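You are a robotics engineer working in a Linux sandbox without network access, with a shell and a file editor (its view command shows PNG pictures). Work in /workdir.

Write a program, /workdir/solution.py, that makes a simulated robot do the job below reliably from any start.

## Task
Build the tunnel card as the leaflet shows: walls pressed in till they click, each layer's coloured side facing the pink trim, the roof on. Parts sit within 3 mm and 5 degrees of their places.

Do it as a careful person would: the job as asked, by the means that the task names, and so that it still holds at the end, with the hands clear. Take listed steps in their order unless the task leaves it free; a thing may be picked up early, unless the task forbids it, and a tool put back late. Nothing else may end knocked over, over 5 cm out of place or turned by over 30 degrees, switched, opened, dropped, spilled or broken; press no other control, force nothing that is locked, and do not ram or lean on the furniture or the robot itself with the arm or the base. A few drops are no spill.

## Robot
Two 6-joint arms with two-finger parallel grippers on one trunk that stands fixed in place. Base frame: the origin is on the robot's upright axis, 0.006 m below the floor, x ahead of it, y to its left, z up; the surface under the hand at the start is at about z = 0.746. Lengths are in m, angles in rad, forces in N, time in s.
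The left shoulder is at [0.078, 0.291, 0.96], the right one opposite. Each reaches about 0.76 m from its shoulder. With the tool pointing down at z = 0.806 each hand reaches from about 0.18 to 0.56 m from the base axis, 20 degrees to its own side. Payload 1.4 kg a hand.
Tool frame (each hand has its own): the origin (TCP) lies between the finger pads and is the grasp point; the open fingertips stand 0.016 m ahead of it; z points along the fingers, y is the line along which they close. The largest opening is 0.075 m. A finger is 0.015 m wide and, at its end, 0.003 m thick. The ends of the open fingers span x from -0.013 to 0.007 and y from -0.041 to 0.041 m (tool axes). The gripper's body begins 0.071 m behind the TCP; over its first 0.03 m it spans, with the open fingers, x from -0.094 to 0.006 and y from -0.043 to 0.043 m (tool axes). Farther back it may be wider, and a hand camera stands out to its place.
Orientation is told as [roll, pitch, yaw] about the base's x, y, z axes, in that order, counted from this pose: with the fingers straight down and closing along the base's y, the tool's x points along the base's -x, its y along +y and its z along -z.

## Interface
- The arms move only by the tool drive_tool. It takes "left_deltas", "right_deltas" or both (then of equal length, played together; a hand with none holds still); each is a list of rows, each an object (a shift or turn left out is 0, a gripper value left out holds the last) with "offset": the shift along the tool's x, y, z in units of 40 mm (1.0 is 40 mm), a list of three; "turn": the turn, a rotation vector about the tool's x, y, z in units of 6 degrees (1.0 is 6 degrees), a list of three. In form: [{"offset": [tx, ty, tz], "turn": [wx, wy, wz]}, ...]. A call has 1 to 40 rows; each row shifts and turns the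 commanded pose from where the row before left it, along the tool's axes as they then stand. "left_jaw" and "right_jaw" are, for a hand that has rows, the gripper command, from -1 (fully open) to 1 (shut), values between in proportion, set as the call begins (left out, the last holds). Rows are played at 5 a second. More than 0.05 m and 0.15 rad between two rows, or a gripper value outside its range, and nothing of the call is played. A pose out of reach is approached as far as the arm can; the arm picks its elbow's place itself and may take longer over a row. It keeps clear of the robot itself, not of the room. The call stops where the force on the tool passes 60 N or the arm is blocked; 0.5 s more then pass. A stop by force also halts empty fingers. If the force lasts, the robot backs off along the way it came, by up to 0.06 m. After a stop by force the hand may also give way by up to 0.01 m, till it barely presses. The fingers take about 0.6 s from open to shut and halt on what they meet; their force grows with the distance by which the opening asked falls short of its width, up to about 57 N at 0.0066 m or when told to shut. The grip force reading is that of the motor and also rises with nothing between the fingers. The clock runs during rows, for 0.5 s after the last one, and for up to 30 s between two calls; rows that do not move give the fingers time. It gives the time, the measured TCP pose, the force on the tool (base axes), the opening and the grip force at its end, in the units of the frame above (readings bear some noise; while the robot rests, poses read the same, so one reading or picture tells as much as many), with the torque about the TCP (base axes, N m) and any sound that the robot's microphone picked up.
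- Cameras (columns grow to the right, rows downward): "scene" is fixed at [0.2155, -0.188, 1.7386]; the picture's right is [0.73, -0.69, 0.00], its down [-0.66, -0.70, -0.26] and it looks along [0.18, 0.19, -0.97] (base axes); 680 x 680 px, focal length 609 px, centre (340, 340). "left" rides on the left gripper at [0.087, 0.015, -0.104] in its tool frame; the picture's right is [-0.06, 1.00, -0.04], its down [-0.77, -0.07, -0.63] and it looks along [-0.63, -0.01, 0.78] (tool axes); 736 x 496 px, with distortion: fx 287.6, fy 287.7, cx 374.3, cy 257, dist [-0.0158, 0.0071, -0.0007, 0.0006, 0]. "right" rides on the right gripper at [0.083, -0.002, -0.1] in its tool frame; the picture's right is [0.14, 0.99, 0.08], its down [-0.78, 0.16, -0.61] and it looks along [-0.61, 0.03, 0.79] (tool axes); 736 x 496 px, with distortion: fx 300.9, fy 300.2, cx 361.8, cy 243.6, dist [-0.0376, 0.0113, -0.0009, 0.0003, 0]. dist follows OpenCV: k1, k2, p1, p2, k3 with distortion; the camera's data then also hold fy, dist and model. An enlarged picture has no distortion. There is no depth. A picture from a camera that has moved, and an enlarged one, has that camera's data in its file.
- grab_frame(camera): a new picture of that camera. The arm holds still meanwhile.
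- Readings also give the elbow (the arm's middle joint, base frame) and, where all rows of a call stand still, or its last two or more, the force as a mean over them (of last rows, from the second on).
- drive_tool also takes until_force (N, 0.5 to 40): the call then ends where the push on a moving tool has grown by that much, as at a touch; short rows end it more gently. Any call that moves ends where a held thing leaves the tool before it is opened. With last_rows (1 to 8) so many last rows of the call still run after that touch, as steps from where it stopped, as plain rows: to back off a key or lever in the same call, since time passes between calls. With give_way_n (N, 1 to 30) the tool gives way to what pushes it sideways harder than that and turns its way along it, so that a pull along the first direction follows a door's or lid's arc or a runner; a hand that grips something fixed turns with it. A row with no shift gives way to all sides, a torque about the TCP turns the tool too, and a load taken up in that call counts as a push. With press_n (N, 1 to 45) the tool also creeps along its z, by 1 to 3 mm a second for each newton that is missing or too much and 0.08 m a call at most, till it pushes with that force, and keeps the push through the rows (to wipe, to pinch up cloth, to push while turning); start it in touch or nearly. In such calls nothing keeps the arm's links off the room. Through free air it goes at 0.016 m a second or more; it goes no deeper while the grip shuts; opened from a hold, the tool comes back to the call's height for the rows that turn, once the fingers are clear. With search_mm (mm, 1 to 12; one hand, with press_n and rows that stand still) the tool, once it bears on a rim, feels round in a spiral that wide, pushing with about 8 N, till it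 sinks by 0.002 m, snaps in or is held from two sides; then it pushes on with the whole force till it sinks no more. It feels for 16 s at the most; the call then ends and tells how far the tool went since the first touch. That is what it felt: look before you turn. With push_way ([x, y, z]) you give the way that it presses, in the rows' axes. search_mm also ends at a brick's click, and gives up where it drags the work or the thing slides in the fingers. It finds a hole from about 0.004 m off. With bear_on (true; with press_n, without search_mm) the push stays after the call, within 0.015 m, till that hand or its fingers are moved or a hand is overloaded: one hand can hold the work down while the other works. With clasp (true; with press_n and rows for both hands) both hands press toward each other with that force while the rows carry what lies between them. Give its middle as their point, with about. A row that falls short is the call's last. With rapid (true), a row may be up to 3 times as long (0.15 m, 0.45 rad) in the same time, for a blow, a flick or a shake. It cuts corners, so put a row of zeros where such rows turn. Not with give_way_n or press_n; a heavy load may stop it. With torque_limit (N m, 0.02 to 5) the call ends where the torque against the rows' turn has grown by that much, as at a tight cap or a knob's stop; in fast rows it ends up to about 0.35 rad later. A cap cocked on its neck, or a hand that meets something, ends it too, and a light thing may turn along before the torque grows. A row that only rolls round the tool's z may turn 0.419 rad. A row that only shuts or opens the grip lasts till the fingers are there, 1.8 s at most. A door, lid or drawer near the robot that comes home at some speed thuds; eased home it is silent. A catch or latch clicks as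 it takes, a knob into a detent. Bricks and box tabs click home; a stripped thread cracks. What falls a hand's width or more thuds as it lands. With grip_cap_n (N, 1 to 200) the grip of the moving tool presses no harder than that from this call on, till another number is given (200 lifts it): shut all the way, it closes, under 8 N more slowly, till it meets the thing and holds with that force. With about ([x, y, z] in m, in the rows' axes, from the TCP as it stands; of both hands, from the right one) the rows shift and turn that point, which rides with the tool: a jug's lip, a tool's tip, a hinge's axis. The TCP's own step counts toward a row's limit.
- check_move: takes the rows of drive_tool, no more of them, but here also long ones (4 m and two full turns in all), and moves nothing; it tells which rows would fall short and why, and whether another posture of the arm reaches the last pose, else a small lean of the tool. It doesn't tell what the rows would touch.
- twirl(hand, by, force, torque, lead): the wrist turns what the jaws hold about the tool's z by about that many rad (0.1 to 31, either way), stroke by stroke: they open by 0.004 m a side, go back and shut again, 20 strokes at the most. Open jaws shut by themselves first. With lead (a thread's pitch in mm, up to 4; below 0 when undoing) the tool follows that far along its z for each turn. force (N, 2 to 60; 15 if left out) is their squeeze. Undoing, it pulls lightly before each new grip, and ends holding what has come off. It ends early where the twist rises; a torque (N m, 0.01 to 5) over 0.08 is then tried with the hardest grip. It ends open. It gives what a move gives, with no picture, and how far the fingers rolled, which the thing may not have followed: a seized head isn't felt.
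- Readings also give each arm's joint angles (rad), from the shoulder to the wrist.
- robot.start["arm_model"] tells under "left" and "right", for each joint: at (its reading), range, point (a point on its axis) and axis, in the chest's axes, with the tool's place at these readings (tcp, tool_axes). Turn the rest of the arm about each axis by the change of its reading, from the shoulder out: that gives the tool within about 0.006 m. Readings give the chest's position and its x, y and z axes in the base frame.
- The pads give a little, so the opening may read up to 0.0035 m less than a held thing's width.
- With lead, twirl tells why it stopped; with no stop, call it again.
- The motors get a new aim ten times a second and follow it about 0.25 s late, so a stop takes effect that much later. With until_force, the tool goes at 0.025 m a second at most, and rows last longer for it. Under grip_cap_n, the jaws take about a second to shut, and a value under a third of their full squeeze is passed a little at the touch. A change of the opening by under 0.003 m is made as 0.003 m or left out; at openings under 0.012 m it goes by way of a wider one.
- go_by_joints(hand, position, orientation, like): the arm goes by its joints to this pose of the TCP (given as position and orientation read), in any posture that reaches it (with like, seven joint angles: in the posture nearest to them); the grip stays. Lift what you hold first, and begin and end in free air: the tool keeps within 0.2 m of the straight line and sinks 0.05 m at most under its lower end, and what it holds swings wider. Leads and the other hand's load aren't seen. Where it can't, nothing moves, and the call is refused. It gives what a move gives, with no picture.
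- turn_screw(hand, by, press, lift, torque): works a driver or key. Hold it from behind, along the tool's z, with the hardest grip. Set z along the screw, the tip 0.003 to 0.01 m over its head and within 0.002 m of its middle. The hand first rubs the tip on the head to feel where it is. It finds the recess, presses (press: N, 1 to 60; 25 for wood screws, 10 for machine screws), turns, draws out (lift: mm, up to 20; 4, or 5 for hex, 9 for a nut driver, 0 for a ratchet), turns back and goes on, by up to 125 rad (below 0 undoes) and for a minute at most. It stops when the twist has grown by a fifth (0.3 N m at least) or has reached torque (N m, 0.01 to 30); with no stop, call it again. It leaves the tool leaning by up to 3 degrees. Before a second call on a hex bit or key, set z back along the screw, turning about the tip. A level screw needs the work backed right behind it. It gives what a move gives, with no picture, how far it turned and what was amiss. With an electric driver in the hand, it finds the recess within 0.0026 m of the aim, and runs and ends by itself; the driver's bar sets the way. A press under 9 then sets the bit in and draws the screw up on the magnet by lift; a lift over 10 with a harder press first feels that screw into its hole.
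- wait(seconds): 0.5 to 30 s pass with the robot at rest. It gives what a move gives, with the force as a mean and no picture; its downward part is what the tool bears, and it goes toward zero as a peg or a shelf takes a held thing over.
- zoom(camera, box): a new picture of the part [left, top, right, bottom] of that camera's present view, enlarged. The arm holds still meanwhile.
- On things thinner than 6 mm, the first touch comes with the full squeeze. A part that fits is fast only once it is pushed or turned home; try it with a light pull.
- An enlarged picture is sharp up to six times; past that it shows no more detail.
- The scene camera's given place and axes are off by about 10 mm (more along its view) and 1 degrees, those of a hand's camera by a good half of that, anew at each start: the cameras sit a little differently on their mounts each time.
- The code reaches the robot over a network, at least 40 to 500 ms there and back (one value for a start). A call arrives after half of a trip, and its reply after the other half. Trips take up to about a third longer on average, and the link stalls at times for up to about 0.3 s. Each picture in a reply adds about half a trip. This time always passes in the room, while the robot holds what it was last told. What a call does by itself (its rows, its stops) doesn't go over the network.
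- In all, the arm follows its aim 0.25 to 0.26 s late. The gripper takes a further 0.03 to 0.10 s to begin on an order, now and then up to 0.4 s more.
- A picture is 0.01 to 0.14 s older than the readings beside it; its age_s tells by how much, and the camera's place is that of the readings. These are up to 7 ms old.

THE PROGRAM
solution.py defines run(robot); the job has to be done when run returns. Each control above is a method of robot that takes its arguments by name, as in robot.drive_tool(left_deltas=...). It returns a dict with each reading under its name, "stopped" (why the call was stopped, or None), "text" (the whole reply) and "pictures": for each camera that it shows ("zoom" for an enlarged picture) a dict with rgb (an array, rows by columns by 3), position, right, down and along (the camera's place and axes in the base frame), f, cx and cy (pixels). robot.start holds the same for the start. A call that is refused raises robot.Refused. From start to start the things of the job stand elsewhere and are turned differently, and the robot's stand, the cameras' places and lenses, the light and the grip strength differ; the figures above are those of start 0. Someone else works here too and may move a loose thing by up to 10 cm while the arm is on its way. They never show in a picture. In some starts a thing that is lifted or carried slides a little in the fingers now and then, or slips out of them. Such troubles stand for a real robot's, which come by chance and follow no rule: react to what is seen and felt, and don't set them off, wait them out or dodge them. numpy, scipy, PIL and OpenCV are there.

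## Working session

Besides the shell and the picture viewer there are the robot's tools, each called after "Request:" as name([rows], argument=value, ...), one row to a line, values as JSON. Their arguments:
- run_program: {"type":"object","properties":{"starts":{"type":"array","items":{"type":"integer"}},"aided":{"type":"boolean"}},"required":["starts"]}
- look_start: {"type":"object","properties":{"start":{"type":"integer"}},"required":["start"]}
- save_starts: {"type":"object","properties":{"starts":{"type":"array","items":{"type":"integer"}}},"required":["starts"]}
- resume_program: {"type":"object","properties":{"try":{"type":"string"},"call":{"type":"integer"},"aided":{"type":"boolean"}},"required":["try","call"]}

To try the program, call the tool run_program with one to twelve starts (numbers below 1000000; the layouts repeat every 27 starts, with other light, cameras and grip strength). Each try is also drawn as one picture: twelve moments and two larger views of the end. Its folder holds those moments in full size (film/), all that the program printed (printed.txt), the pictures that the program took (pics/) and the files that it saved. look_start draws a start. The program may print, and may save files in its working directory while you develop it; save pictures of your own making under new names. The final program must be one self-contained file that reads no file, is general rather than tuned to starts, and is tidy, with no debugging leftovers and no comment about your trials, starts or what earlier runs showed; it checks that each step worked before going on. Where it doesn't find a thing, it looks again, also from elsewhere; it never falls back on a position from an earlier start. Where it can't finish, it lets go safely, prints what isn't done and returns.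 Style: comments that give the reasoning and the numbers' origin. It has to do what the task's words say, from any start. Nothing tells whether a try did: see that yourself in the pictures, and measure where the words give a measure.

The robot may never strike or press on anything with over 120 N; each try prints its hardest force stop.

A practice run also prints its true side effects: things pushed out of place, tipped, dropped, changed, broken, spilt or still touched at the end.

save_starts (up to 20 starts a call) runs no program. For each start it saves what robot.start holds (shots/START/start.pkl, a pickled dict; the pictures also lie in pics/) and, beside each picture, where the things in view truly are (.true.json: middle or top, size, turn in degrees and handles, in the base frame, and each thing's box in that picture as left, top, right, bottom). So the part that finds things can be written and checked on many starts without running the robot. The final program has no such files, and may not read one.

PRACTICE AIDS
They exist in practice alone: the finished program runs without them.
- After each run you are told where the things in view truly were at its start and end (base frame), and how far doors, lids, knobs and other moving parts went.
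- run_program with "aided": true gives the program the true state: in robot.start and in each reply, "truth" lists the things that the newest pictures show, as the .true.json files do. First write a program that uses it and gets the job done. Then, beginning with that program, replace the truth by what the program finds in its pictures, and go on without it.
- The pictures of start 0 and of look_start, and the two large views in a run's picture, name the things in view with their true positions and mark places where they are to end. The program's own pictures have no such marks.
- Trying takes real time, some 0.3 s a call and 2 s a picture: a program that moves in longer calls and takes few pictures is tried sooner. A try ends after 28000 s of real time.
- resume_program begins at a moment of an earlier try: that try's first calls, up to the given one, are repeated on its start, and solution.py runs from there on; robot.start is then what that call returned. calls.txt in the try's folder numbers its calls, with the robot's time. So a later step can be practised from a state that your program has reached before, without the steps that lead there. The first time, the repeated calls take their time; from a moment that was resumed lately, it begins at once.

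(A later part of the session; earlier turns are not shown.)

```bash
cd /workdir && ls && wc -l src/*.py && cat src/i_job.py
```

```text
build.py
cal.pkl
cal2.pkl
dev
final_084.py
lg.sh
m.png
m2.png
m3.png
m4.png
mont.py
old
pics
runs
shots
sl.sh
solution.py
src
src_013
src_018
src_030
src_039
src_047
src_055
src_062
src_065
src_070
src_074
src_081
src_092
src_097
start0
tab.py
tab.txt
   78 src/a_base.py
   45 src/b_shapes.py
  128 src/c_kit.py
  343 src/d_vision.py
  231 src/e_arm.py
  243 src/f_cell.py
  209 src/g_find.py
  114 src/h_plan.py
  537 src/i_job.py
 1928 total


# ---------------------------------------------------------------------------------------------
# Handling the parts
# ---------------------------------------------------------------------------------------------

def pinch_on(arm):
    """The tool's pose on the held part, which can slide and swivel between the pads but stays
    flat against them."""
    meant = arm.held.grasp.T
    return stepped(meant, step_between(arm.held.T @ meant, arm.tool()) * [1, 0, 1, 0, 1, 0])


def hold(arm, part, grasp):
    """Note that the fingers have shut on the part."""
    arm.held, part.arm, part.grasp = part, arm, grasp
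    arm.grip = inverse(pinch_on(arm))
    part.T = arm.tool() @ arm.grip


def gripping(arm):
    """The pads give, so the opening reads up to a millimetre or two less than the part is wide."""
    width = arm.held.grasp.width * arm.cell.scale
    return max(width - 3.5, 0.9) < arm.opening() < width + 2


def check_hold(arm):
    if not gripping(arm):
        raise Trouble(f"the {arm.held.name} is not in the fingers")


def close_in(arm, T):
    """From the approach, bring the open fingers round a thing and shut them."""
    arm.move(shifted(T, 0.6 * (approach(T) - T)[:3, 3]), T, pace=8)
    arm.settle(T)
    if abs(step_between(T, arm.tool())[1]) > 3 or arm.pushed():
        arm.move(approach(T), pace=8)
        raise Trouble(f"the {arm.name} hand does not get to its grasp")
    arm.set_jaws(0)
    LOG('closed', arm.opening(), SIX(inverse(T) @ arm.tool()))  # DEV


def take(cell, part, arm, grasp, P):
    """Take the part, which lies at P, and lift it clear of its stand."""
    part.T = P
    cell.travel(arm, approach(P @ grasp.T), gape(grasp))
    if not still_there(cell, part, [cell.glance(arm)]):
        raise Trouble(f"the {part.name} has been moved")
    T = part.T @ grasp.T
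    close_in(arm, T)
    hold(arm, part, grasp)
    arm.move(shifted(T, LIFT * UP), pace=6)
    # The board is loose, and would be dragged along by a part that has jammed in it.
    if (arm.tool() - T)[2, 3] < LIFT / 2 and cell.state[arm.name + "_force"][2] < -5:
        arm.move(T, pace=6)
        let_go(arm)
        raise Trouble(f"the {part.name} sticks in its stand")
    check_hold(arm)


def draw_nearer(cell, arm):
    """Draw the arm's end of the board nearer by the empty stand of its wall. The hand swings
    about the board's other end, which thus stays put; the board's middle moves under 2 cm."""
    x, y = WALL_STANDS[cell.arms.index(arm)]
    T = min((pose((x - 13.5, y, 21), pointing(tilt, 0)) for tilt in range(0, 50, 10)),
            key=lambda T: effort(cell, arm, [T, approach(T)], 53) + T[2, 2] * 5)
    park(cell, cell.other(arm))
    cell.travel(arm, approach(T), 53)
    cell.glance(arm)
    close_in(arm, T)
    cell.draws += 1
    start, pivot = arm.tool(), pose((0, -y, 0))

    def swing(mm):
        return turned(pivot, UP * mm / (2 * y)) @ inverse(pivot)

    # The wrist gives by centimetres before the board slides, so the pull grows bit by bit.
    for _ in range(10):
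        step = step_between(arm.tool(), swing(38) @ start)
        if (start - arm.tool())[0, 3] < 31:
            step *= min(10 / np.linalg.norm(step), 1)
            arm.move(stepped(arm.tool(), step), pace=5, nudge=True)
            LOG('  draw', SIX(inverse(start) @ arm.tool()), cell.state[arm.name + '_force'], cell.state[arm.name + '_wrist_torque'])  # DEV
    arm.move(arm.tool(), pace=5)
    arm.set_jaws(53)
    cell.stand = inverse(swing((start - arm.tool())[0, 3])) @ cell.stand
    arm.move(shifted(arm.tool(), 30 * UP), shifted(arm.tool(), 60 * UP), pace=8)
    look_around(cell)


def let_go(arm):
    """Open a little, and least between the layers; then draw the fingers off."""
    part, arm.held = arm.held, None
    arm.set_jaws(part.grasp.width + (4 if part.kind == "layer" else 8))
    arm.move(shifted(arm.tool(), 12 * UP), approach(arm.tool()), pace=8, nudge=True)


def watch(cell, arm, views):
    """Measure in pictures from both hands where the held part and the tunnel are."""
    part, pictures = arm.held, list(views.values())
    check_hold(arm)
    if not measure_tunnel(cell, pictures):
        return False
    pinch, results = pinch_on(arm), []
    bends = hanging(pinch[:3, 3]) if part.kind == "layer" else rigid
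    for mm, degrees, searches in ((4, 2, 5), (7, 4, 5), (14, 10, 10)):
        part.expect(arm.tool() @ inverse(pinch), (mm, 0.5, mm), (0.5, degrees, 0.5), pinch, bends)
        found = locate(part, pictures, cell.bodies(), cell.random, 0.86, searches)
        results.append((found - mm / 200, part.T, part.bend))       # a small slip is likelier
        if best(results)[0] > 0.76:
            break
    _, part.T, part.bend = best(results)
    found = refine(cell, pictures, part)
    for each, view in views.items():
        cell.pin(each, view.T)
    DEV['bend'] = part.bend @ part.bend  # DEV
    # It is the foot that has to go in, so a bent layer is given the pose of its foot.
    left, right = part.bent(np.array([(0, LAYER_WIDTH / 2, 0), (0, -LAYER_WIDTH / 2, 0)]))
    part.expect(part.T @ pose((left + right) / 2, UP * (right - left)[0] / LAYER_WIDTH), 1, 1)
    LOG('watch', part.name, found, SIX(inverse(mouth(cell, part)) @ part.T), 'slid', SIX(inverse(arm.tool() @ arm.grip) @ part.T), 'base', SIX(cell.base.T)[[0, 1, 5]], 'bend', DEV['bend'])  # DEV
    SNAP('watch ' + part.name, pictures, cell.bodies())  # DEV
    return found > 0.58


def close_ups(cell, part):
    """Enlarged pictures of the part and what is under it, from hands that have moved
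    little since they last saw the board."""
    zone = carry(part.T, np.r_[part.shape.hull, part.shape.hull - 22 * UP])
    views = {arm: cell.photograph(arm.name, arm.camera(), zone) for arm in cell.arms}
    for arm, view in views.items():
        view.expect(view.T, 0.7, 0.25)
        found = fit([view], cell.bodies(), [cell.board, cell.base, *cell.built()[:2]], [view])
        # From close by the fit can slip by a groove; then it finds under 0.56 of the edges.
        if found["all"] < 0.6:
            view.T = best([(0.6, view.T), (cell.find_parts(view), view.T)])[1]
        cell.pin(arm, view.T)
    return views


def remeasure_grip(cell, arm, glances=None):
    if not (glances and watch(cell, arm, glances)):
        # The near camera sees little but the tunnel, so the far one tells first if that has crept.
        # If it hangs on the layer, no more can be measured till both have been lowered again.
        flat = measure_tunnel(cell, [cell.glance(cell.other(arm))])
        if flat and not watch(cell, arm, close_ups(cell, arm.held)):
            raise Trouble(f"the {arm.held.name} is not to be seen in the fingers")
    arm.grip = inverse(arm.tool()) @ arm.held.T


def hand_over(cell, giver, place, grasp):
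    part, taker = giver.held, cell.other(giver)
    cell.travel(giver, place @ inverse(giver.grip))
    view = look_from(cell, taker, carry(place, 50 * UP), 300, 35, -55 * taker.side)
    remeasure_grip(cell, giver, {taker: view, giver: cell.glance(giver)})
    T = part.T @ grasp.T
    cell.travel(taker, approach(T), gape(grasp))
    cell.glance(taker)
    close_in(taker, T)
    hold(taker, part, grasp)
    check_hold(taker)
    let_go(giver)
    check_hold(taker)
    park(cell, giver)
    return taker


def mouth(cell, part):
    """The pose at which the part's foot is just about to enter its slot, grooves or pockets."""
    return shifted(cell.seat(part), part.rim * UP)


def depth(cell, part):
    return -step_between(mouth(cell, part), part.T)[2]


def steer(arm, goal, down, gain, pace=4):
    """Lower the held part, and take away a share of its error beside the goal's upright line.
    Gives its new step from the goal."""
    off = step_between(goal, arm.tool() @ arm.grip)
    off = np.r_[off[:2] * (1 - gain), off[2] - down, off[3:] * (1 - gain)]
    arm.move(stepped(goal, off) @ inverse(arm.grip), pace=pace, nudge=True)
    check_hold(arm)
    return step_between(goal, arm.held.T)


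def foot_errors(part, off):
    """How far a small step takes each point of the part's foot."""
    return off[:3] + np.cross(off[3:], part.shape.hull[part.shape.hull[:, 2] == 0])


def entered(cell, part, within=3):
    """Whether all of the part's foot lies below the rim, and in the right opening."""
    errors = foot_errors(part, step_between(mouth(cell, part), part.T))
    return errors[:, 2].max() < -2 and np.abs(errors[:, :2]).max() < within


def peck(arm, goal):
    """Lower the part in small steps, steering it over its opening. The joints stick and slip by
    about as much as the parts have play, so it may land on the rim. Then it lags behind or,
    if it is a layer, bows and skids aside, and the push is taken off it again."""
    part, waited = arm.held, 0
    off = step_between(goal, part.T)
    aim = off[2]
    while off[2] > (-6 if part.kind == "layer" else -3.5):
        miss = (np.abs(foot_errors(part, off)).max(0)[:2] / part.play).max()
        wait = miss > 1 + max(off[2] - 2, 0) and off[2] > 0.8 and waited < 5
        down = 0 if wait else max(1.6, off[2] - 4)
        off = steer(arm, goal, down, 0.7 if off[2] > 0.3 else 0.2)
        aim, waited = off[2] if off[2] > 1.2 else aim - down, waited + wait
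        LOG('  peck', round(aim, 1), off / [1, 1, 1, DEG, DEG, DEG], arm.cell.state[arm.name + '_force'])  # DEV
        if (aim < -3 and off[2] - aim > 3.5) or (off[2] < 0 and abs(off[0]) > 2.3) \
                or arm.cell.state[arm.name + "_force"][2] > 9:
            return arm.move(shifted(goal, (off[2] + 1) * UP) @ inverse(arm.grip), pace=4)


def over_mouth(cell, arm, *heights):
    """The tool's poses that hold the part so high over its opening, as far as they are in reach."""
    poses = [shifted(mouth(cell, arm.held), height * UP) @ inverse(arm.grip) for height in heights]
    return [T for T in poses if arm.joints_for(T)[1] > 3]


def slide_tunnel(cell, arm):
    """Slide a tunnel that has crept out of the other arm's reach back to the middle of the board,
    and a little further that arm's way. It is gripped by the front and back of a wall."""
    wall = cell.parts[cell.arms.index(arm)]
    T = min((wall.T @ pose((0, 0, 92), pointing(tilt, -90 * arm.side)) for tilt in range(0, 60, 10)),
            key=lambda T: effort(cell, arm, [T, approach(T)], 70))
    cell.travel(arm, approach(T), 70)
    measure_tunnel(cell, [cell.glance(arm)])
    close_in(arm, T)
    slide = pose((-20, 0, 0), -3 * DEG * arm.side * UP) @ inverse(levelled(cell.base.T))
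    goal = slide @ arm.tool()
    arm.move(goal, pace=4, nudge=True)
    arm.settle(goal)
    for body in [cell.base] + cell.built():
        body.T = slide @ body.T
    arm.set_jaws(70)
    arm.move(shifted(goal, 12 * UP), approach(goal), pace=8)


def bring_over(cell, arm):
    """Carry the held part over its place, and set the other hand up to watch."""
    part, observer = arm.held, cell.other(arm)
    for _ in range(3):
        if not over_mouth(cell, arm, 16) and part.kind != "wall":
            park(cell, arm)
            slide_tunnel(cell, observer)
            park(cell, observer)
        poses = over_mouth(cell, arm, 28, 22, 16, 12)
        if not poses:
            break
        cell.travel(arm, poses[0])
        check_hold(arm)
        target = mouth(cell, part)[:3, 3] * [1, 1, 0.8] + 15 * UP
        view = look_from(cell, observer, target, 280, 35, 55 * arm.side)
        remeasure_grip(cell, arm, {observer: view, arm: cell.glance(arm)})
        if np.linalg.norm(step_between(mouth(cell, part), part.T)[:2]) < 15:
            return
        park(cell, observer)
    raise Trouble(f"the {part.name} can't be brought over its place")


def thread(cell, arm):
    """Start the held part in. After a miss it is lifted off again: rubbing it about on the rim
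    would only drag the loose base along. So would a stretched arm that falls short of its aim."""
    part = arm.held
    for attempt in range(12):
        for T in over_mouth(cell, arm, 7):
            arm.move(T, pace=5, nudge=True)
            remeasure_grip(cell, arm)
        if not over_mouth(cell, arm, 7):
            raise Trouble(f"the base has crept out of the {arm.name} arm's reach")
        # If the pictures mislead by a few tenths, aiming a little beside the mark makes up for it.
        scatter = cell.random.normal(size=6) * min(attempt, 6) * [0.08, 0.08, 0, 0, 0, 0.001]
        peck(arm, stepped(mouth(cell, part), scatter))
        if entered(cell, part) and watch(cell, arm, close_ups(cell, part)) and entered(cell, part):
            LOG('IN', part.name, attempt)  # DEV
            return
        arm.move(shifted(arm.tool(), 8 * UP), pace=5, nudge=True)
    raise Trouble(f"the {part.name} did not go in")


def lower(arm, goal):
    """Line the held layer up and lower it to the goal. Tells whether it got there: where it
    catches, the tool lags behind its steps or skids aside as the card begins to bow."""
    off = step_between(goal, arm.held.T)
    for _ in range(4):
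        if abs(off[0]) > 0.8 or off[1] > 0.4:
            off = steer(arm, goal, 0, 0.7)
    lag = -1        # the joints' friction swallows some of the first step
    DEV['trace'] = []  # DEV
    while off[2] > 2:
        before, off = off, steer(arm, goal, 3, 0.4)
        lag = 0.8 * lag + off[2] - before[2] + 3
        DEV['trace'].append('%.0f:%.1f,%.1f,%.1f' % (off[2] + goal[2, 3] - 12, off[0], off[1], lag))  # DEV
        if lag > 3.5 or arm.pushed() or abs(off[0]) > max(2.3, abs(before[0])):
            return False
    return True


def rock_up(arm, rise):
    """Raise a part that has caught, rocking it within its plane to work its corners loose.
    The first strokes do little but take the strain out of the arm."""
    part = arm.held
    goal = part.T[2, 3] + rise
    for _ in range(int(rise / 3) + 6):
        if part.T[2, 3] < goal:
            stroke = [shifted(part.T @ pose(turn=(roll, 0, 0)), up * UP) @ inverse(arm.grip)
                      for roll, up in ((0, 1.5), (-0.03, 2), (0.03, 2.5), (0, 3))]
            arm.move(*stroke, pace=10, nudge=True)
            LOG('  rock', part.T[2, 3] - 12)  # DEV


def slide_down(cell, arm):
    """Guide a layer down its grooves for as far as the hand has room: a drop of 25 mm is
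    enough to bow it and knock a wall loose. The layers' left edges are the rougher ones, so they
    are run down the right wall. Where one catches all the same, it is raised and lined up anew."""
    part = arm.held
    height = next((h for h in range(3, 50, 2) if 7 > effort(
        cell, arm, [shifted(cell.seat(part), h * UP) @ inverse(arm.grip)], 3, ignore=[part])), 52)
    for attempt in range(12):
        hold(arm, part, part.grasp)
        goal = cell.seat(part) @ pose((0, -0.6, height))
        if lower(arm, goal):
            LOG('SLID', part.name, attempt, height, *DEV['trace'])  # DEV
            return
        LOG('CAUGHT', part.name, attempt, cell.state[arm.name + '_force'], *DEV['trace'])  # DEV
        # A corner can stick so that the light tunnel comes up too. That does no harm as long as
        # the other corner stays in its groove, so the layer is raised but little.
        rock_up(arm, np.clip(depth(cell, part) - 5, 2, 5))
        remeasure_grip(cell, arm)
        if not entered(cell, part, GROOVE_PITCH / 2):
            rock_up(arm, 3)
            thread(cell, arm)


def press(cell, arm, part, T):
    """With the tool stopped at T, push ever harder: a wall till it clicks (push fits take 38 N at
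    most), a layer lightly. If the fingers slide or the part gives way, that is the end of it."""
    force, clicks, strayed = 0, cell.clicks, 0
    while cell.clicks == clicks and force < (45 if part.kind == "wall" else 6) and strayed < 12:
        force += 3
        strayed = arm.bear_down(T, part.T[:3, 3] if arm.held else carry(T, 16 * UP),
                                (force - 1.5, force))
        LOG('  press', force, strayed, cell.state[arm.name + '_force'])  # DEV
    arm.bear_down(T, T[:3, 3], np.linspace(force, 0, 8)[1:])
    part.clicked |= cell.clicks > clicks
    LOG('PRESSED', part.name, force, strayed, cell.clicks - clicks)  # DEV


def push_on_top(cell, arm, part):
    """Press a part that the fingers can't hold well enough with their shut tips."""
    T = part.T @ part.grasp.T
    while cell.clearance(arm, T, 0) < 0:
        T = shifted(T, UP)
    cell.travel(arm, shifted(T, 12 * UP), 0)
    arm.settle(shifted(T, 3 * UP))
    press(cell, arm, part, shifted(T, (cell.seat(part) - part.T)[2, 3] * UP))
    arm.move(shifted(T, 12 * UP), approach(T), pace=8)


def loosen(cell, arm, part):
    """A layer that has caught and cocked jams like a drawer, and pushing only buckles it. So it is
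    taken again, raised a little, set straight and guided past that spot."""
    T = part.T @ part.grasp.T
    cell.travel(arm, approach(T), gape(part.grasp))
    close_in(arm, T)
    hold(arm, part, part.grasp)
    if gripping(arm):
        height = min(step_between(cell.seat(part), part.T)[2], part.rim - 12)
        arm.move(shifted(cell.seat(part), (height + 6) * UP) @ inverse(arm.grip), pace=3, nudge=True)
        slide_down(cell, arm)
    LOG('LOOSEN', part.name, SIX(inverse(cell.seat(part)) @ part.T))  # DEV
    let_go(arm)


def face_tunnel(cell):
    for arm in cell.arms:
        park(cell, arm)
    for arm in cell.arms:
        look_from(cell, arm, carry(cell.base.T, 80 * UP), 300, 35, -55 * arm.side)


def find_at_seat(cell, part):
    """Look for a part that was let go, at its seat and all along its way there."""
    glances = [cell.glance(arm) for arm in cell.arms]
    part.T = cell.seat(part)
    measure_tunnel(cell, glances)
    views, bends = [], slotted if part.kind == "layer" else rigid
    for part.T in (cell.seat(part), mouth(cell, part)):
        views += close_ups(cell, part).values()
        results = []
        for height in range(0, part.rim + 4, 8):
            # The less of it is in, the more it can lean. At its seat, fewer of its edges stand out.
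            part.expect(shifted(cell.seat(part), height * UP), (0.6, 0.7, 2.5),
                        0.6 + height / part.rim, bends=bends)
            found = locate(part, views, cell.bodies(), cell.random, 0.85, 2 if height else 4)
            results.append((found + 0.05 * (height == 0), part.T, part.bend))
        part.expect(best(results)[1], 1, 1, bends=bends)
        part.bend = best(results)[2]
        found = refine(cell, views, part)
        LOG('  scan', np.array([r[0] for r in results]))  # DEV
        if found > 0.82:
            break
    LOG('PLACED', part.name, found, SIX(inverse(cell.base.T @ part.place) @ part.T), 'base', SIX(cell.base.T)[[0, 1, 5]], 'bow', carry(inverse(cell.seat(part)) @ part.T, part.bent(np.array([(0, 0, 45.)])))[0, 0])  # DEV
    SNAP('placed ' + part.name, views, cell.bodies())  # DEV
    return found > 0.55


def send_home(cell, part):
    """See that a part that is started in has gone all the way, and help it if it has not."""
    for attempt in range(15):
        seen = find_at_seat(cell, part)
        # A pop does not tell which wall has come unclicked, so both are seen to first.
        if cell.popped:
            for wall in cell.parts[:2]:
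                wall.placed = wall.clicked = cell.popped = False
            return face_tunnel(cell)
        if not (seen and entered(cell, part, GROOVE_PITCH / 2)):
            raise Trouble(f"the {part.name} is not in its place")
        arm, height = part.arm, step_between(cell.seat(part), part.T)[2]
        # Half the 3 mm that are allowed is aimed at, and a little more is settled for later.
        leeway = min(1.5 + 0.15 * attempt, 2.5)
        # A click may go unheard, but it also shows: before it, a wall stands 1.4 mm higher.
        if height < (0.6 if part.kind == "wall" and not part.clicked else leeway):
            part.placed = True
            return
        if part.kind == "roof":
            break
        if part.kind == "layer" and \
                cell.clearance(arm, part.T @ part.grasp.T, 23, ignore=[part]) > 1:
            loosen(cell, arm, part)
        else:
            push_on_top(cell, arm, part)
    raise Trouble(f"the {part.name} does not go home")


def install(cell, part):
    """Take the part from wherever it is now and build it in."""
    held = any(arm.held for arm in cell.arms)
    if not held and (part.kind == "roof" or not entered(cell, part, GROOVE_PITCH / 2)):
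        cost, way, handover = plan(cell, part)
        # So high a cost means that the arm would be within a centimetre of its full stretch.
        # Two draws keep the board within the 5 cm by which it may be out of place.
        while cost > 10 + 2 * cell.draws - part.setbacks and cell.draws < 2 and part.T[0, 3] > 50 \
                and part.kind != "wall":
            draw_nearer(cell, cell.arms[int(part.T[1, 3] < 0)])
            cost, way, handover = plan(cell, part)
        if way is None:
            raise Trouble(f"the {part.name} can't be taken where it is")
        park(cell, cell.other(way[0]))
        take(cell, part, *way)
        if handover:
            hand_over(cell, part.arm, *handover)
    arm = part.arm
    if arm.held:
        bring_over(cell, arm)
        thread(cell, arm)
        if part.kind == "layer":
            slide_down(cell, arm)
        else:
            press(cell, arm, part, shifted(cell.seat(part), UP) @ inverse(arm.grip))
        let_go(arm)
    send_home(cell, part)


def recover(cell, part):
    """After a mishap: get the hands clear and see where the part is now."""
    part.setbacks += 1
    for arm in cell.arms:
        if arm.held and (arm is not part.arm or not gripping(arm) or entered(cell, part)):
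            let_go(arm)
    over_seat = np.linalg.norm(step_between(mouth(cell, part), part.T)[:2]) < 20
    if any(arm.held for arm in cell.arms):
        rock_up(part.arm, 8 + over_seat * depth(cell, part))
        return park(cell, cell.other(part.arm))
    cell.robot.grab_frame(camera="scene")  # DEV
    if over_seat:
        face_tunnel(cell)
        if find_at_seat(cell, part):
            return
    for arm in cell.arms:
        park(cell, arm)
    seek(cell, part)


def set_down(cell, arm):
    """Put the held part on the nearest free spot of the board."""
    part = arm.held
    spots = [shifted(levelled(part.T), (x, y, 4) - part.T[:3, 3] * [1, 1, 0])
             for x, y in product(range(-120, 121, 20), range(-280, 281, 20))]
    for spot in sorted(spots, key=lambda spot: np.linalg.norm((spot - part.T)[:3, 3])):
        T = spot @ inverse(arm.grip)
        if effort(cell, arm, [T], 75, grip=(part, arm.grip)) < 10:
            cell.travel(arm, T)
            arm.move(shifted(T, -4 * UP), pace=2)
            break
    let_go(arm)


def persist(cell, task, *arguments, remedy=None):
    """Do a task, five times at the most, with a remedy after each mishap. Tells whether it worked."""
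    for attempt in range(5):
        try:
            if attempt and remedy:
                remedy(cell, *arguments)
            task(cell, *arguments)
            return True
        except (Trouble, cell.robot.Refused) as trouble:
            LOG('TROUBLE', trouble)  # DEV
            print(f"Setback: {trouble}.")
    return False


def build(cell):
    going = persist(cell, survey)
    # There are eight parts, but the walls come up again whenever one of them has popped out.
    for _ in range(20):
        missing = [part for part in cell.parts if not part.placed]
        going = going and missing and persist(cell, install, missing[0], remedy=recover)
    for arm in sorted(cell.arms, key=lambda arm: arm.held is not None):
        if arm.held and not persist(cell, set_down, arm):
            persist(cell, lambda _: let_go(arm))
        persist(cell, park, arm)
    if missing:
        print("Not built in:", ", ".join(part.name for part in missing))
    else:
        print("The tunnel card is built.")


def run(robot):
    robot = Spy(robot)  # DEV
    cell = Cell(robot)
    DEV['cell'] = cell  # DEV
    try: return build(cell)  # DEV
    except Exception: LOG(traceback.format_exc()); return print(traceback.format_exc()[-200:])  # DEV
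    build(cell)
```

```bash
cd /workdir && cat src/a_base.py src/b_shapes.py src/c_kit.py src/g_find.py
```

```text
"""Builds the tunnel card: both walls pressed into the base till they click, the five layers slid
down their grooves with the coloured side towards the pink trim, and the roof set on top.

The parts have about half a millimetre of play, while the arms' readings are off by millimetres
and degrees. So everything is measured in pictures from the hands' cameras, against the board's
grid: one hand carries a part while the other watches it go in. Each step is checked by sight,
feel or sound, and after a mishap the part is looked for again and the step is repeated.
"""
from collections import namedtuple
from functools import lru_cache
from itertools import permutations, product

import cv2
import numpy as np
from scipy.linalg import block_diag
from scipy.spatial.distance import cdist
from scipy.spatial.transform import Rotation

DEG = np.pi / 180


# ---------------------------------------------------------------------------------------------
# Poses are 4 x 4 matrices. A "step" is six numbers: a shift and a rotation vector.
# ---------------------------------------------------------------------------------------------

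def pose(place=(0, 0, 0), turn=(0, 0, 0)):
    """The pose with this origin, turned by a rotation vector or matrix."""
    T = np.eye(4)
    T[:3, :3] = turn if np.ndim(turn) == 2 else cv2.Rodrigues(np.array(turn, float))[0]
    T[:3, 3] = place
    return T


def inverse(T):
    return pose(-T[:3, :3].T @ T[:3, 3], T[:3, :3].T)


def stepped(T, step):
    """T after a step that is given in its own axes."""
    return T @ pose(step[:3], step[3:])


def step_between(A, B):
    D = inverse(A) @ B
    return np.r_[D[:3, 3], Rotation.from_matrix(D[:3, :3]).as_rotvec()]


def motion(frame, point):
    """The matrix that turns a small step of a frame into shift and turn of a point riding on it."""
    R = frame[:3, :3]
    return np.block([[R, np.cross(R.T, point - frame[:3, 3]).T], [np.zeros((3, 3)), R]])


def between(A, B, pace):
    """Poses on the straight way from A to B, B included; 4 mrad count as one millimetre."""
    step = step_between(A, B)
    count = int(max(np.linalg.norm(step[:3]), 250 * np.linalg.norm(step[3:])) / pace) + 1
    return [stepped(A, step * (i + 1) / count) for i in range(count)]


def scaled(T, factor):
    return pose(T[:3, 3] * factor, T[:3, :3])


def shifted(T, by):
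    return pose(T[:3, 3] + by, T[:3, :3])


def turned(T, by):
    return pose(T[:3, 3], pose(turn=by)[:3, :3] @ T[:3, :3])


def carry(T, points):
    return np.asarray(points) @ T[:3, :3].T + T[:3, 3]


def unit(v):
    return v / np.maximum(np.linalg.norm(v, axis=-1, keepdims=True), 1e-12)


class Shape:
    """A rigid part as its sharp edges (to match with pictures) and boxes (what it hides)."""

    def __init__(self):
        self.edges, self.boxes = [], []

    def edge(self, a, b, side_a, side_b, line=False):
        """An edge with the normals of the two faces that meet in it; or a printed thin line.
        The last column is, for one of many parallel edges, how far along x the next one lies."""
        self.edges.append(np.r_[a, b, side_a, side_b, line, 0])

    def prism(self, outline, low, high, axis=2, ends=(0, 1), sides=True):
        """Edges of an outline (anticlockwise round material) drawn out along an axis."""
        def lift(p, h):
            return np.roll([p[0], p[1], h], axis + 1)
        outline = np.array(outline, float)
        run = unit(np.roll(outline, -1, 0) - outline)
        out = [lift((d[1], -d[0]), 0) for d in run]
        for i, (p, q) in enumerate(zip(outline, np.roll(outline, -1, 0))):
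            for end in ends:
                h = (low, high)[end]
                self.edge(lift(p, h), lift(q, h), out[i], lift((0, 0), 2 * end - 1))
            if sides and out[i] @ out[i - 1] < 0.75:
                self.edge(lift(p, low), lift(p, high), out[i], out[i - 1])

    def box(self, x, y, dx, dy, low, high):
        self.boxes.append([x - dx / 2, y - dy / 2, low, x + dx / 2, y + dy / 2, high])

    def done(self):
        self.edges, self.boxes = np.array(self.edges), np.array(self.boxes)
        # Points on the edges of the box round it, to keep it clear of things when it is carried.
        self.low, self.high = self.edges[:, :3].min(0), self.edges[:, :3].max(0)
        marks = [np.linspace(a, b, int((b - a) / 8) + 2) for a, b in zip(self.low, self.high)]
        grid = np.stack(np.meshgrid(*marks), -1).reshape(-1, 3)
        self.hull = grid[((grid == self.low) | (grid == self.high)).sum(1) >= 2]
        return self


def oblong(x, y, dx, dy):
    return np.array([[-1, -1], [1, -1], [1, 1], [-1, 1]]) * [dx / 2, dy / 2] + [x, y]


UP = np.array([0.0, 0.0, 1.0])


# ---------------------------------------------------------------------------------------------
# The kit, as measured in close-up pictures. Board axes: the origin is the middle of the blue
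# top, x points away from the pink trim, y to the robot's left, z up. Kits differ in size but
# not in proportion, so lengths on the board are in the kit's own millimetres (a grid square
# is 20); how long these are is found from the arms' motion.
# ---------------------------------------------------------------------------------------------

BASE_TOP, SLOT_FLOOR, SLOT_X, SLOT_Y = 12, 4, 10, 63      # slots of 51 x 13 for walls of 50 x 12
WALL_HEIGHT, GROOVE_PITCH = 105, 9.8                      # grooves 3.9 wide for layers 3 thick
LAYER_WIDTH, LAYER_HEIGHT = 121, 90
ROOF_POCKET = 6                                           # how far the roof sinks over the walls
# The leaflet's order, from the rearmost groove forward: name, window and the colour of the band
# along the top of the front (red, green, blue).
LAYERS = [("orange", None, (183, 115, 93)), ("purple", "frame", (90, 66, 136)),
          ("teal", "frame", (32, 94, 99)), ("pink", "frame", (154, 62, 101)),
          ("cream", "oval", (152, 147, 143))]
LAYER_STANDS = [(-85, 190), (0, 190), (90, 190), (-80, -190), (5, -190)]
WALL_STANDS = [(20, 315), (-40, -315)]
ROOF_STAND = (95, -220, 8)
TABLE = -8


def board_shape():
    """The board with its grid and the stands for the parts."""
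    s = Shape()
    s.prism(oblong(0, 0, 299.4, 719.6), TABLE, 0, ends=(1,), sides=False)
    for x in range(-140, 141, 20):
        s.edge((x, -350, 0), (x, 350, 0), UP, UP, line=True)
    for y in range(-350, 351, 20):
        s.edge((-140, y, 0), (140, y, 0), UP, UP, line=True)
    blocks = [(*c, 10, 20) for stand in LAYER_STANDS for c in oblong(*stand, 14, 76)]
    blocks += [(*c, 20, 10) for stand in WALL_STANDS for c in oblong(*stand, 27, 23)]
    for block in blocks:
        s.prism(oblong(*block), 0, 17.6, ends=(1,))
        s.box(*block, 0, 18)
    for y in (-40, 40):
        s.box(ROOF_STAND[0], ROOF_STAND[1] + y, 60, 8, 0, 8)
    return s.done()


def base_shape():
    """A plate with two slots; as it is laid out, its axes are those of the board."""
    s = Shape()
    s.prism(oblong(2, 0, 84, 156), 0, BASE_TOP)
    s.edge((-23.7, -70, BASE_TOP), (-23.7, 70, BASE_TOP), UP, UP)      # the trim's straight side
    s.box(2, 0, 84, 156, 0, SLOT_FLOOR)
    for piece in ((2, 0, 84, 113), (2, 73.75, 84, 8.5), (2, -73.75, 84, 8.5),
                  (-27.75, 0, 24.5, 156), (39.75, 0, 8.5, 156)):
        s.box(*piece, 0, BASE_TOP)
    for y in (-SLOT_Y, SLOT_Y):
        for top in (SLOT_FLOOR, BASE_TOP):
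            s.prism(oblong(SLOT_X, y, 51, 13)[::-1], 0, top, ends=(1,), sides=False)
    return s.done()


def wall_shape():
    """Five grooves in either face; the origin is in the middle of its foot."""
    s = Shape()
    face = [(-25, -6)]
    for x in np.arange(-2, 3) * GROOVE_PITCH:
        face += [(x - 1.93, -6), (x - 1.93, -2), (x + 1.93, -2), (x + 1.93, -6)]
    face = np.array(face + [(25, -6)])
    s.prism(np.r_[face, -face], 0, WALL_HEIGHT)
    for edge in s.edges:
        edge[13] = 3.9 * (edge[2] != edge[5] and abs(edge[0]) < 24)
    s.box(0, 0, 50, 4, 0, WALL_HEIGHT)
    for a, b in zip(face[0::4, 0], face[1::4, 0]):
        s.box((a + b) / 2, 0, b - a, 12, 0, WALL_HEIGHT)
    return s.done()


def layer_shape(window):
    """The coloured side faces -x; the origin is in the middle of its foot."""
    s = Shape()
    y, z = LAYER_WIDTH / 2, LAYER_HEIGHT
    s.prism([(2.5 - y, 0), (y - 2.5, 0), (y, 2.5), (y, z), (-y, z), (-y, 2.5)], -1.47, 1.47, axis=0)
    s.box(0, 0, 2.94, LAYER_WIDTH, 0, z)
    if window == "oval":
        t = -np.arange(32) * np.pi / 16
        s.prism(np.c_[47 * np.cos(t), 46 + 32 * np.sin(t)], -1.47, 1.47, axis=0)
    if window == "frame":
        for x in (-1.47, 1.47):
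            for a, b in (((-44, 77), (44, 77)), ((-50.5, 50), (-50.5, 70)), ((50.5, 50), (50.5, 70))):
                s.edge((x, *a), (x, *b), (x, 0, 0), (x, 0, 0))
    return s.done()


def hanging(pinch):
    """How a layer bends that hangs by this point. Once it has been strained it stays bent by some
    degrees, each side by itself; the numbers are the likely bends 70 mm from the fingers."""
    sizes = {(1, 0): 1, (0, 1): 2.5, (2, 0): 2, (1, 1): 2, (0, 2): 2,
             (3, 0): 1, (2, 1): 1.5, (1, 2): 1.5, (0, 3): 1}
    return lambda y, z: [size * ((y - pinch[1]) / 70) ** i * ((z - pinch[2]) / 70) ** j
                         for (i, j), size in sizes.items()]


def slotted(y, z):
    """The same for a layer in its grooves: mostly it bows between them."""
    u, v = y / 60, z / 45 - 1
    bows = [1.2, 1.2 * v, u, u * v, 0.5 * v * v]
    return [(1 - u * u) * bow for bow in bows] + [0.5 * v * v, 0.7 * u * v]


def roof_shape():
    """A frame round a window; the origin is in the middle of its underside."""
    s = Shape()
    s.prism(oblong(0, 0, 59, 150), 0, 12)
    window = np.array([(20.8, 47), (20.8, -47), (17.8, -50), (-17.8, -50)])
    s.prism(np.r_[window, -window], 0, 12, sides=False)
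    for side in (-1, 1):
        s.box(side * 25.15, 0, 8.7, 150, 0, 12)
        s.box(0, side * 62.5, 59, 25, 0, 12)
    return s.done()


def finger_shape(opening):
    """The fingers' outline as their own camera sees it (tool axes, true millimetres)."""
    s = Shape()
    outline = np.array([(5.8, 22.8, -47.8), (5.6, 21.5, -44), (5.7, 8.6, -13.5), (5.5, 7.5, -10.3),
                        (5.5, 2.9, 15.5), (6, 1.8, 16.2), (4.7, 0, 16.5), (-5.2, 0, 16.5),
                        (-16.2, 0, 4.7), (-26.1, 0.6, -6.3), (-50, 2.1, -33)])
    for side in (-1, 1):
        line = (outline + [0, opening / 2, 0]) * [1, side, 1]
        for a, b in zip(line, line[1:]):
            s.edge(a, b, (1, 0, 0), (1, 0, 0))
    return s.done()


# ---------------------------------------------------------------------------------------------
# Finding the board and the parts
# ---------------------------------------------------------------------------------------------

def viewpoint(arm, target, distance, tilt, towards):
    """The tool pose from which the target is seen 20 degrees off the fingers' direction, that
    is in the middle of the half of the picture that the fingers leave free."""
    T = pose(turn=pointing(tilt, towards))
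    sight = T[:3, :3] @ (-np.sin(20 * DEG), 0, np.cos(20 * DEG))
    return shifted(T, np.array(target) - distance * sight - arm.camera(T)[:3, 3])


def look_from(cell, arm, target, distance, tilt, towards, room=25):
    """Go to the free viewpoint nearest to the one wished for, and take a picture. If the board
    is not made out in it, other viewpoints are tried."""
    beside, tried = cell.other(arm).balls(), []
    changes = cell.random.normal(size=(400, 3)) * np.linspace(0, 3, 400)[:, None]
    for change in sorted(changes, key=np.linalg.norm):
        # From more than 70 degrees to the side the layers are seen only edge on.
        wish = (distance, tilt, towards) + change * (25, 8, 12)
        T = viewpoint(arm, target, *wish[:2], np.clip(wish[2], -70, 70))
        new = len(tried) < 4 and all(np.linalg.norm(change - old) > 2 for old in tried)
        if new and arm.joints_for(T)[1] > 12 and cell.clearance(arm, T, 75, beside=beside) > room:
            cell.travel(arm, T, 75)
            view = cell.glance(arm)
            if view.sure:
                return view
            tried.append(change)
    raise Trouble(f"the {arm.name} arm finds no view of the board")


def park(cell, arm):
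    """Draw the arm back to its own side, out of the other one's way."""
    T = pose((270, 300 * arm.side, 990), pointing(10, -30 * arm.side))
    cell.travel(arm, scaled(arm.foot() @ T, 1 / cell.scale))


class Part(Body):
    """A part to be built in. place: its pose on the base. rim: how far above that place its foot
    meets the rim that it has to pass. turns: the turns that leave it looking the same."""

    def __init__(self, kind, name, stand, place):
        shape, grasps, self.rim, self.play = {
            "wall": (wall_shape(), wall_grasps(), BASE_TOP - SLOT_FLOOR, (0.5, 0.5)),
            "layer": (layer_shape(None), layer_grasps(), SLOT_FLOOR + WALL_HEIGHT - BASE_TOP, (0.45, 1.2)),
            "roof": (roof_shape(), roof_grasps(), ROOF_POCKET, (0.6, 0.6))}[kind]
        super().__init__(pose(stand), shape, name)
        self.kind, self.grasps, self.place = kind, grasps, pose(place)
        self.placed, self.clicked, self.setbacks = False, False, 0
        self.arm = self.grasp = None    # the arm that held it last, and how it meant to
        self.turns = [np.eye(4)] + [HALF_TURN] * (kind != "layer")


def look_around(cell):
    """Pictures of each half of the board from several sides. From these alone it is worked out
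    where the board lies and how the arms err."""
    cell.sightings, views = [], {}
    for arm in cell.arms:
        park(cell, arm)
    for arm in cell.arms:
        s = arm.side
        views[s] = [look_from(cell, arm, (x, y * s, 0), distance, tilt, towards * s, room)
                    for x, y, distance, tilt, towards, room in
                    ((-20, 80, 430, 15, -30, 110), (0, 200, 380, 5, 0, 90), (0, 30, 360, 25, -70, 70),
                     (0, 280, 350, 20, 20, 60), (40, 200, 340, 15, -45, 50))]
        park(cell, arm)
    return views


def survey(cell):
    """Find the board and the parts on it, and put these in the leaflet's order."""
    walls = [Part("wall", name, (*stand, 0), (SLOT_X, SLOT_Y * np.sign(stand[1]), SLOT_FLOOR))
             for name, stand in zip(("left wall", "right wall"), WALL_STANDS)]
    layers = [Part("layer", "layer", (*stand, 0), (SLOT_X, -0.3, BASE_TOP)) for stand in LAYER_STANDS]
    roof = Part("roof", "roof", ROOF_STAND, (SLOT_X, 0, SLOT_FLOOR + WALL_HEIGHT - ROOF_POCKET))
    cell.parts = walls + layers + [roof]
    for arm in cell.arms:
        # Dark fingers may not stand out from what lies behind them; then from another place.
        if not cell.calibrate_mount(arm):
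            park(cell, arm)
            cell.calibrate_mount(arm)
    views = look_around(cell)
    for part in cell.parts:
        seen = views[np.sign(part.T[1, 3])]
        if part.kind == "layer":
            still_there(cell, part, seen)
        else:
            hunt(part, seen[1:], cell.bodies(), *all_round([part.T], 50, 48 if part is roof else 18))
    # Light and cameras shift the colours, so the five are matched with the leaflet as a whole.
    faces = {layer: face_colour(cell, layer, views[1] + views[-1]) for layer in layers}
    layers = max(permutations(layers), key=lambda order: sum(
        unit(faces[layer]) @ unit(colour) for layer, (_, _, colour) in zip(order, LAYERS)))
    for groove, (layer, (name, window, _)) in enumerate(zip(layers, LAYERS)):
        LOG('colour', name, faces[layer], layer.T[:2, 3])  # DEV
        layer.name, layer.shape = name + " layer", layer_shape(window)
        layer.place[0, 3] += GROOVE_PITCH * (2 - groove)
    cell.parts = [*walls, *layers, roof]
    SNAP('survey', views[1] + views[-1], cell.bodies())  # DEV


def seek(cell, part):
    """Look for a part that is not where it was."""
    x, y = part.T[:2, 3]
    arm = cell.arms[int(y < 0)]
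    views = [look_from(cell, arm, (x, y, 0), 360, tilt, towards * arm.side, 70)
             for tilt, towards in ((5, 0), (20, 20), (20, -50))]
    part.T = shifted(levelled(part.T), 8 * UP * (part.kind == "roof"))
    # Walls and layers look alike, so the edges of the other parts are left out of the pictures.
    known = [body for body in cell.bodies() if body is not part]
    for view in views:
        points = np.vstack([carry(b.T, edge_points(b, view, known, gap=2)[0]) for b in known[1:]])
        view.cover(points, np.full(len(points), 1.5))
    found = hunt(part, views, cell.bodies(), *all_round([part.T], 100, 48))
    SNAP('hunted ' + part.name, views, cell.bodies())  # DEV
    if found < 0.6: raise ValueError('lost')  # DEV
    if found < 0.6:
        raise Trouble(f"the {part.name} is not to be found")


def face_colour(cell, layer, views):
    """The colour of the band above the layer's window, on the side towards the robot."""
    points = carry(layer.T, list(product([-1.6], range(-50, 51, 4), (82, 85))))
    samples = [np.ones((1, 3))]
    for view in views:
        at, eye = view.pixel(view.project(carry(inverse(view.T), points))), view.T[:3, 3]
        facing = unit(points - eye) @ layer.T[:3, 0] > 0.25
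        samples.append(view.rgb[at][facing & ~hidden(points, eye, cell.bodies()) & (view.usable[at] > 0)])
    return np.median(np.vstack(samples), axis=0)


def still_there(cell, part, views):
    """Measure a part anew where it was last seen at rest. A layer may lean in its stand."""
    start, results = part.T, []
    for lean in (0, -2, 2, -4, 4) if part.kind == "layer" else (0,):
        slack = ((0.4, 1.5, 0.3), (0.2, 1.5, 0.3)) if part.kind == "layer" else ((1.5, 1.5, 0.4), (0.5, 0.5, 1))
        part.expect(start @ pose(turn=(0, lean * DEG, 0)), *slack)
        results.append((locate(part, views, cell.bodies(), cell.random), part.T))
    found, part.T = best([(0.55, start)] + results)
    SNAP('there ' + part.name, views, cell.bodies())  # DEV
    return found > 0.55


def find_tipped(cell, tunnel, views, bodies):
    """Fit the tunnel as hanging by the top of a wall, with the base's far edge on the board.
    Gives the share of edges found, and the pose that it will take when it is let down."""
    results, level = [(0, tunnel.T)], tunnel.T
    for side, degrees in product((-1, 1), (2, 5, 8, 11)):
        top = pose((SLOT_X, SLOT_Y * side, SLOT_FLOOR + WALL_HEIGHT))
        edge = pose((0, -tunnel.shape.high[1] * side, 0))
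        tunnel.expect(level @ turned(edge, (side * degrees * DEG, 0, 0)) @ inverse(edge),
                      (3, 5, 0.3), (1.5, 0.5, 2), edge)
        found = locate(tunnel, views, bodies, cell.random, 0.8, 3)
        sway = ((tunnel.T - levelled(tunnel.T)) @ top)[:3, 3]
        if sway[2] > 2:
            results.append((found, shifted(levelled(tunnel.T), sway * [1, 1, 0])))
    return best(results)


def measure_tunnel(cell, views):
    """Find where the base has crept or been pushed to, with all that is built on it.
    Tells whether it stands flat; it may have come up with a layer that was raised."""
    base, shape = cell.base, Shape()
    shape.edges, shape.boxes = list(base.shape.edges), list(base.shape.boxes)
    for part in cell.built():
        place = np.tile(part.place[:3, 3], 2)
        shape.boxes += list(part.shape.boxes + place)
        if part.kind == "wall":
            shape.edges += list(part.shape.edges + np.r_[place, np.zeros(8)])
    tunnel = Body(base.T, shape.done(), "tunnel")
    bodies = [cell.board, tunnel] + [part for part in cell.parts if not part.placed]
    tunnel.expect(levelled(base.T), (2, 2, 0.2), (0.1, 0.1, 1))
    results = [(locate(tunnel, views, bodies, cell.random, 0.72), tunnel.T, True)]
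    # In close-ups one wall would pass for the other, so only whole pictures are searched.
    if any(view.sure for view in views):
        if results[0][0] < 0.72 and any(arm.held and arm.held.kind == "layer" for arm in cell.arms):
            found, T = find_tipped(cell, tunnel, views, bodies)
            results.append((found - 0.1, T, False))
            LOG('TIPPED?', results[0][0], found, SIX(T))  # DEV
        if best(results)[0] < 0.5:
            SNAP('no tunnel', views, cell.bodies())  # DEV
            found = hunt(tunnel, views, bodies, *all_round([levelled(base.T)], 100, 30))
            results.append((found, tunnel.T, True))
        if best(results)[0] < 0.5:
            raise Trouble("the base is not to be seen")
    _, T, flat = best([(0.5, base.T, True)] + results)
    moved = T @ inverse(base.T)
    for body in [base] + cell.built():
        body.T = moved @ body.T
    return flat


def levelled(T):
    """The nearest pose that lies flat on the board."""
    return pose(T[:3, 3] * [1, 1, 0], UP * np.arctan2(T[1, 0], T[0, 0]))


def refine(cell, views, part):
    """Adjust cameras, base, walls and this part together: how they lie to each other then
    comes out to about 0.2 mm, better than where any of them is."""
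    walls = [wall for wall in cell.built() if wall.kind == "wall"]
    cell.base.expect(levelled(cell.base.T), (2, 2, 0.2), (0.1, 0.1, 1))
    for wall in walls:
        wall.expect(cell.seat(wall), 0.3, 0.3)
    for view in views:
        view.expect(view.T, 1, 0.3)
    things = [cell.base, *walls, part]
    return fit(views, cell.bodies(), [cell.board] + things, views + things, NARROW)[part]
```

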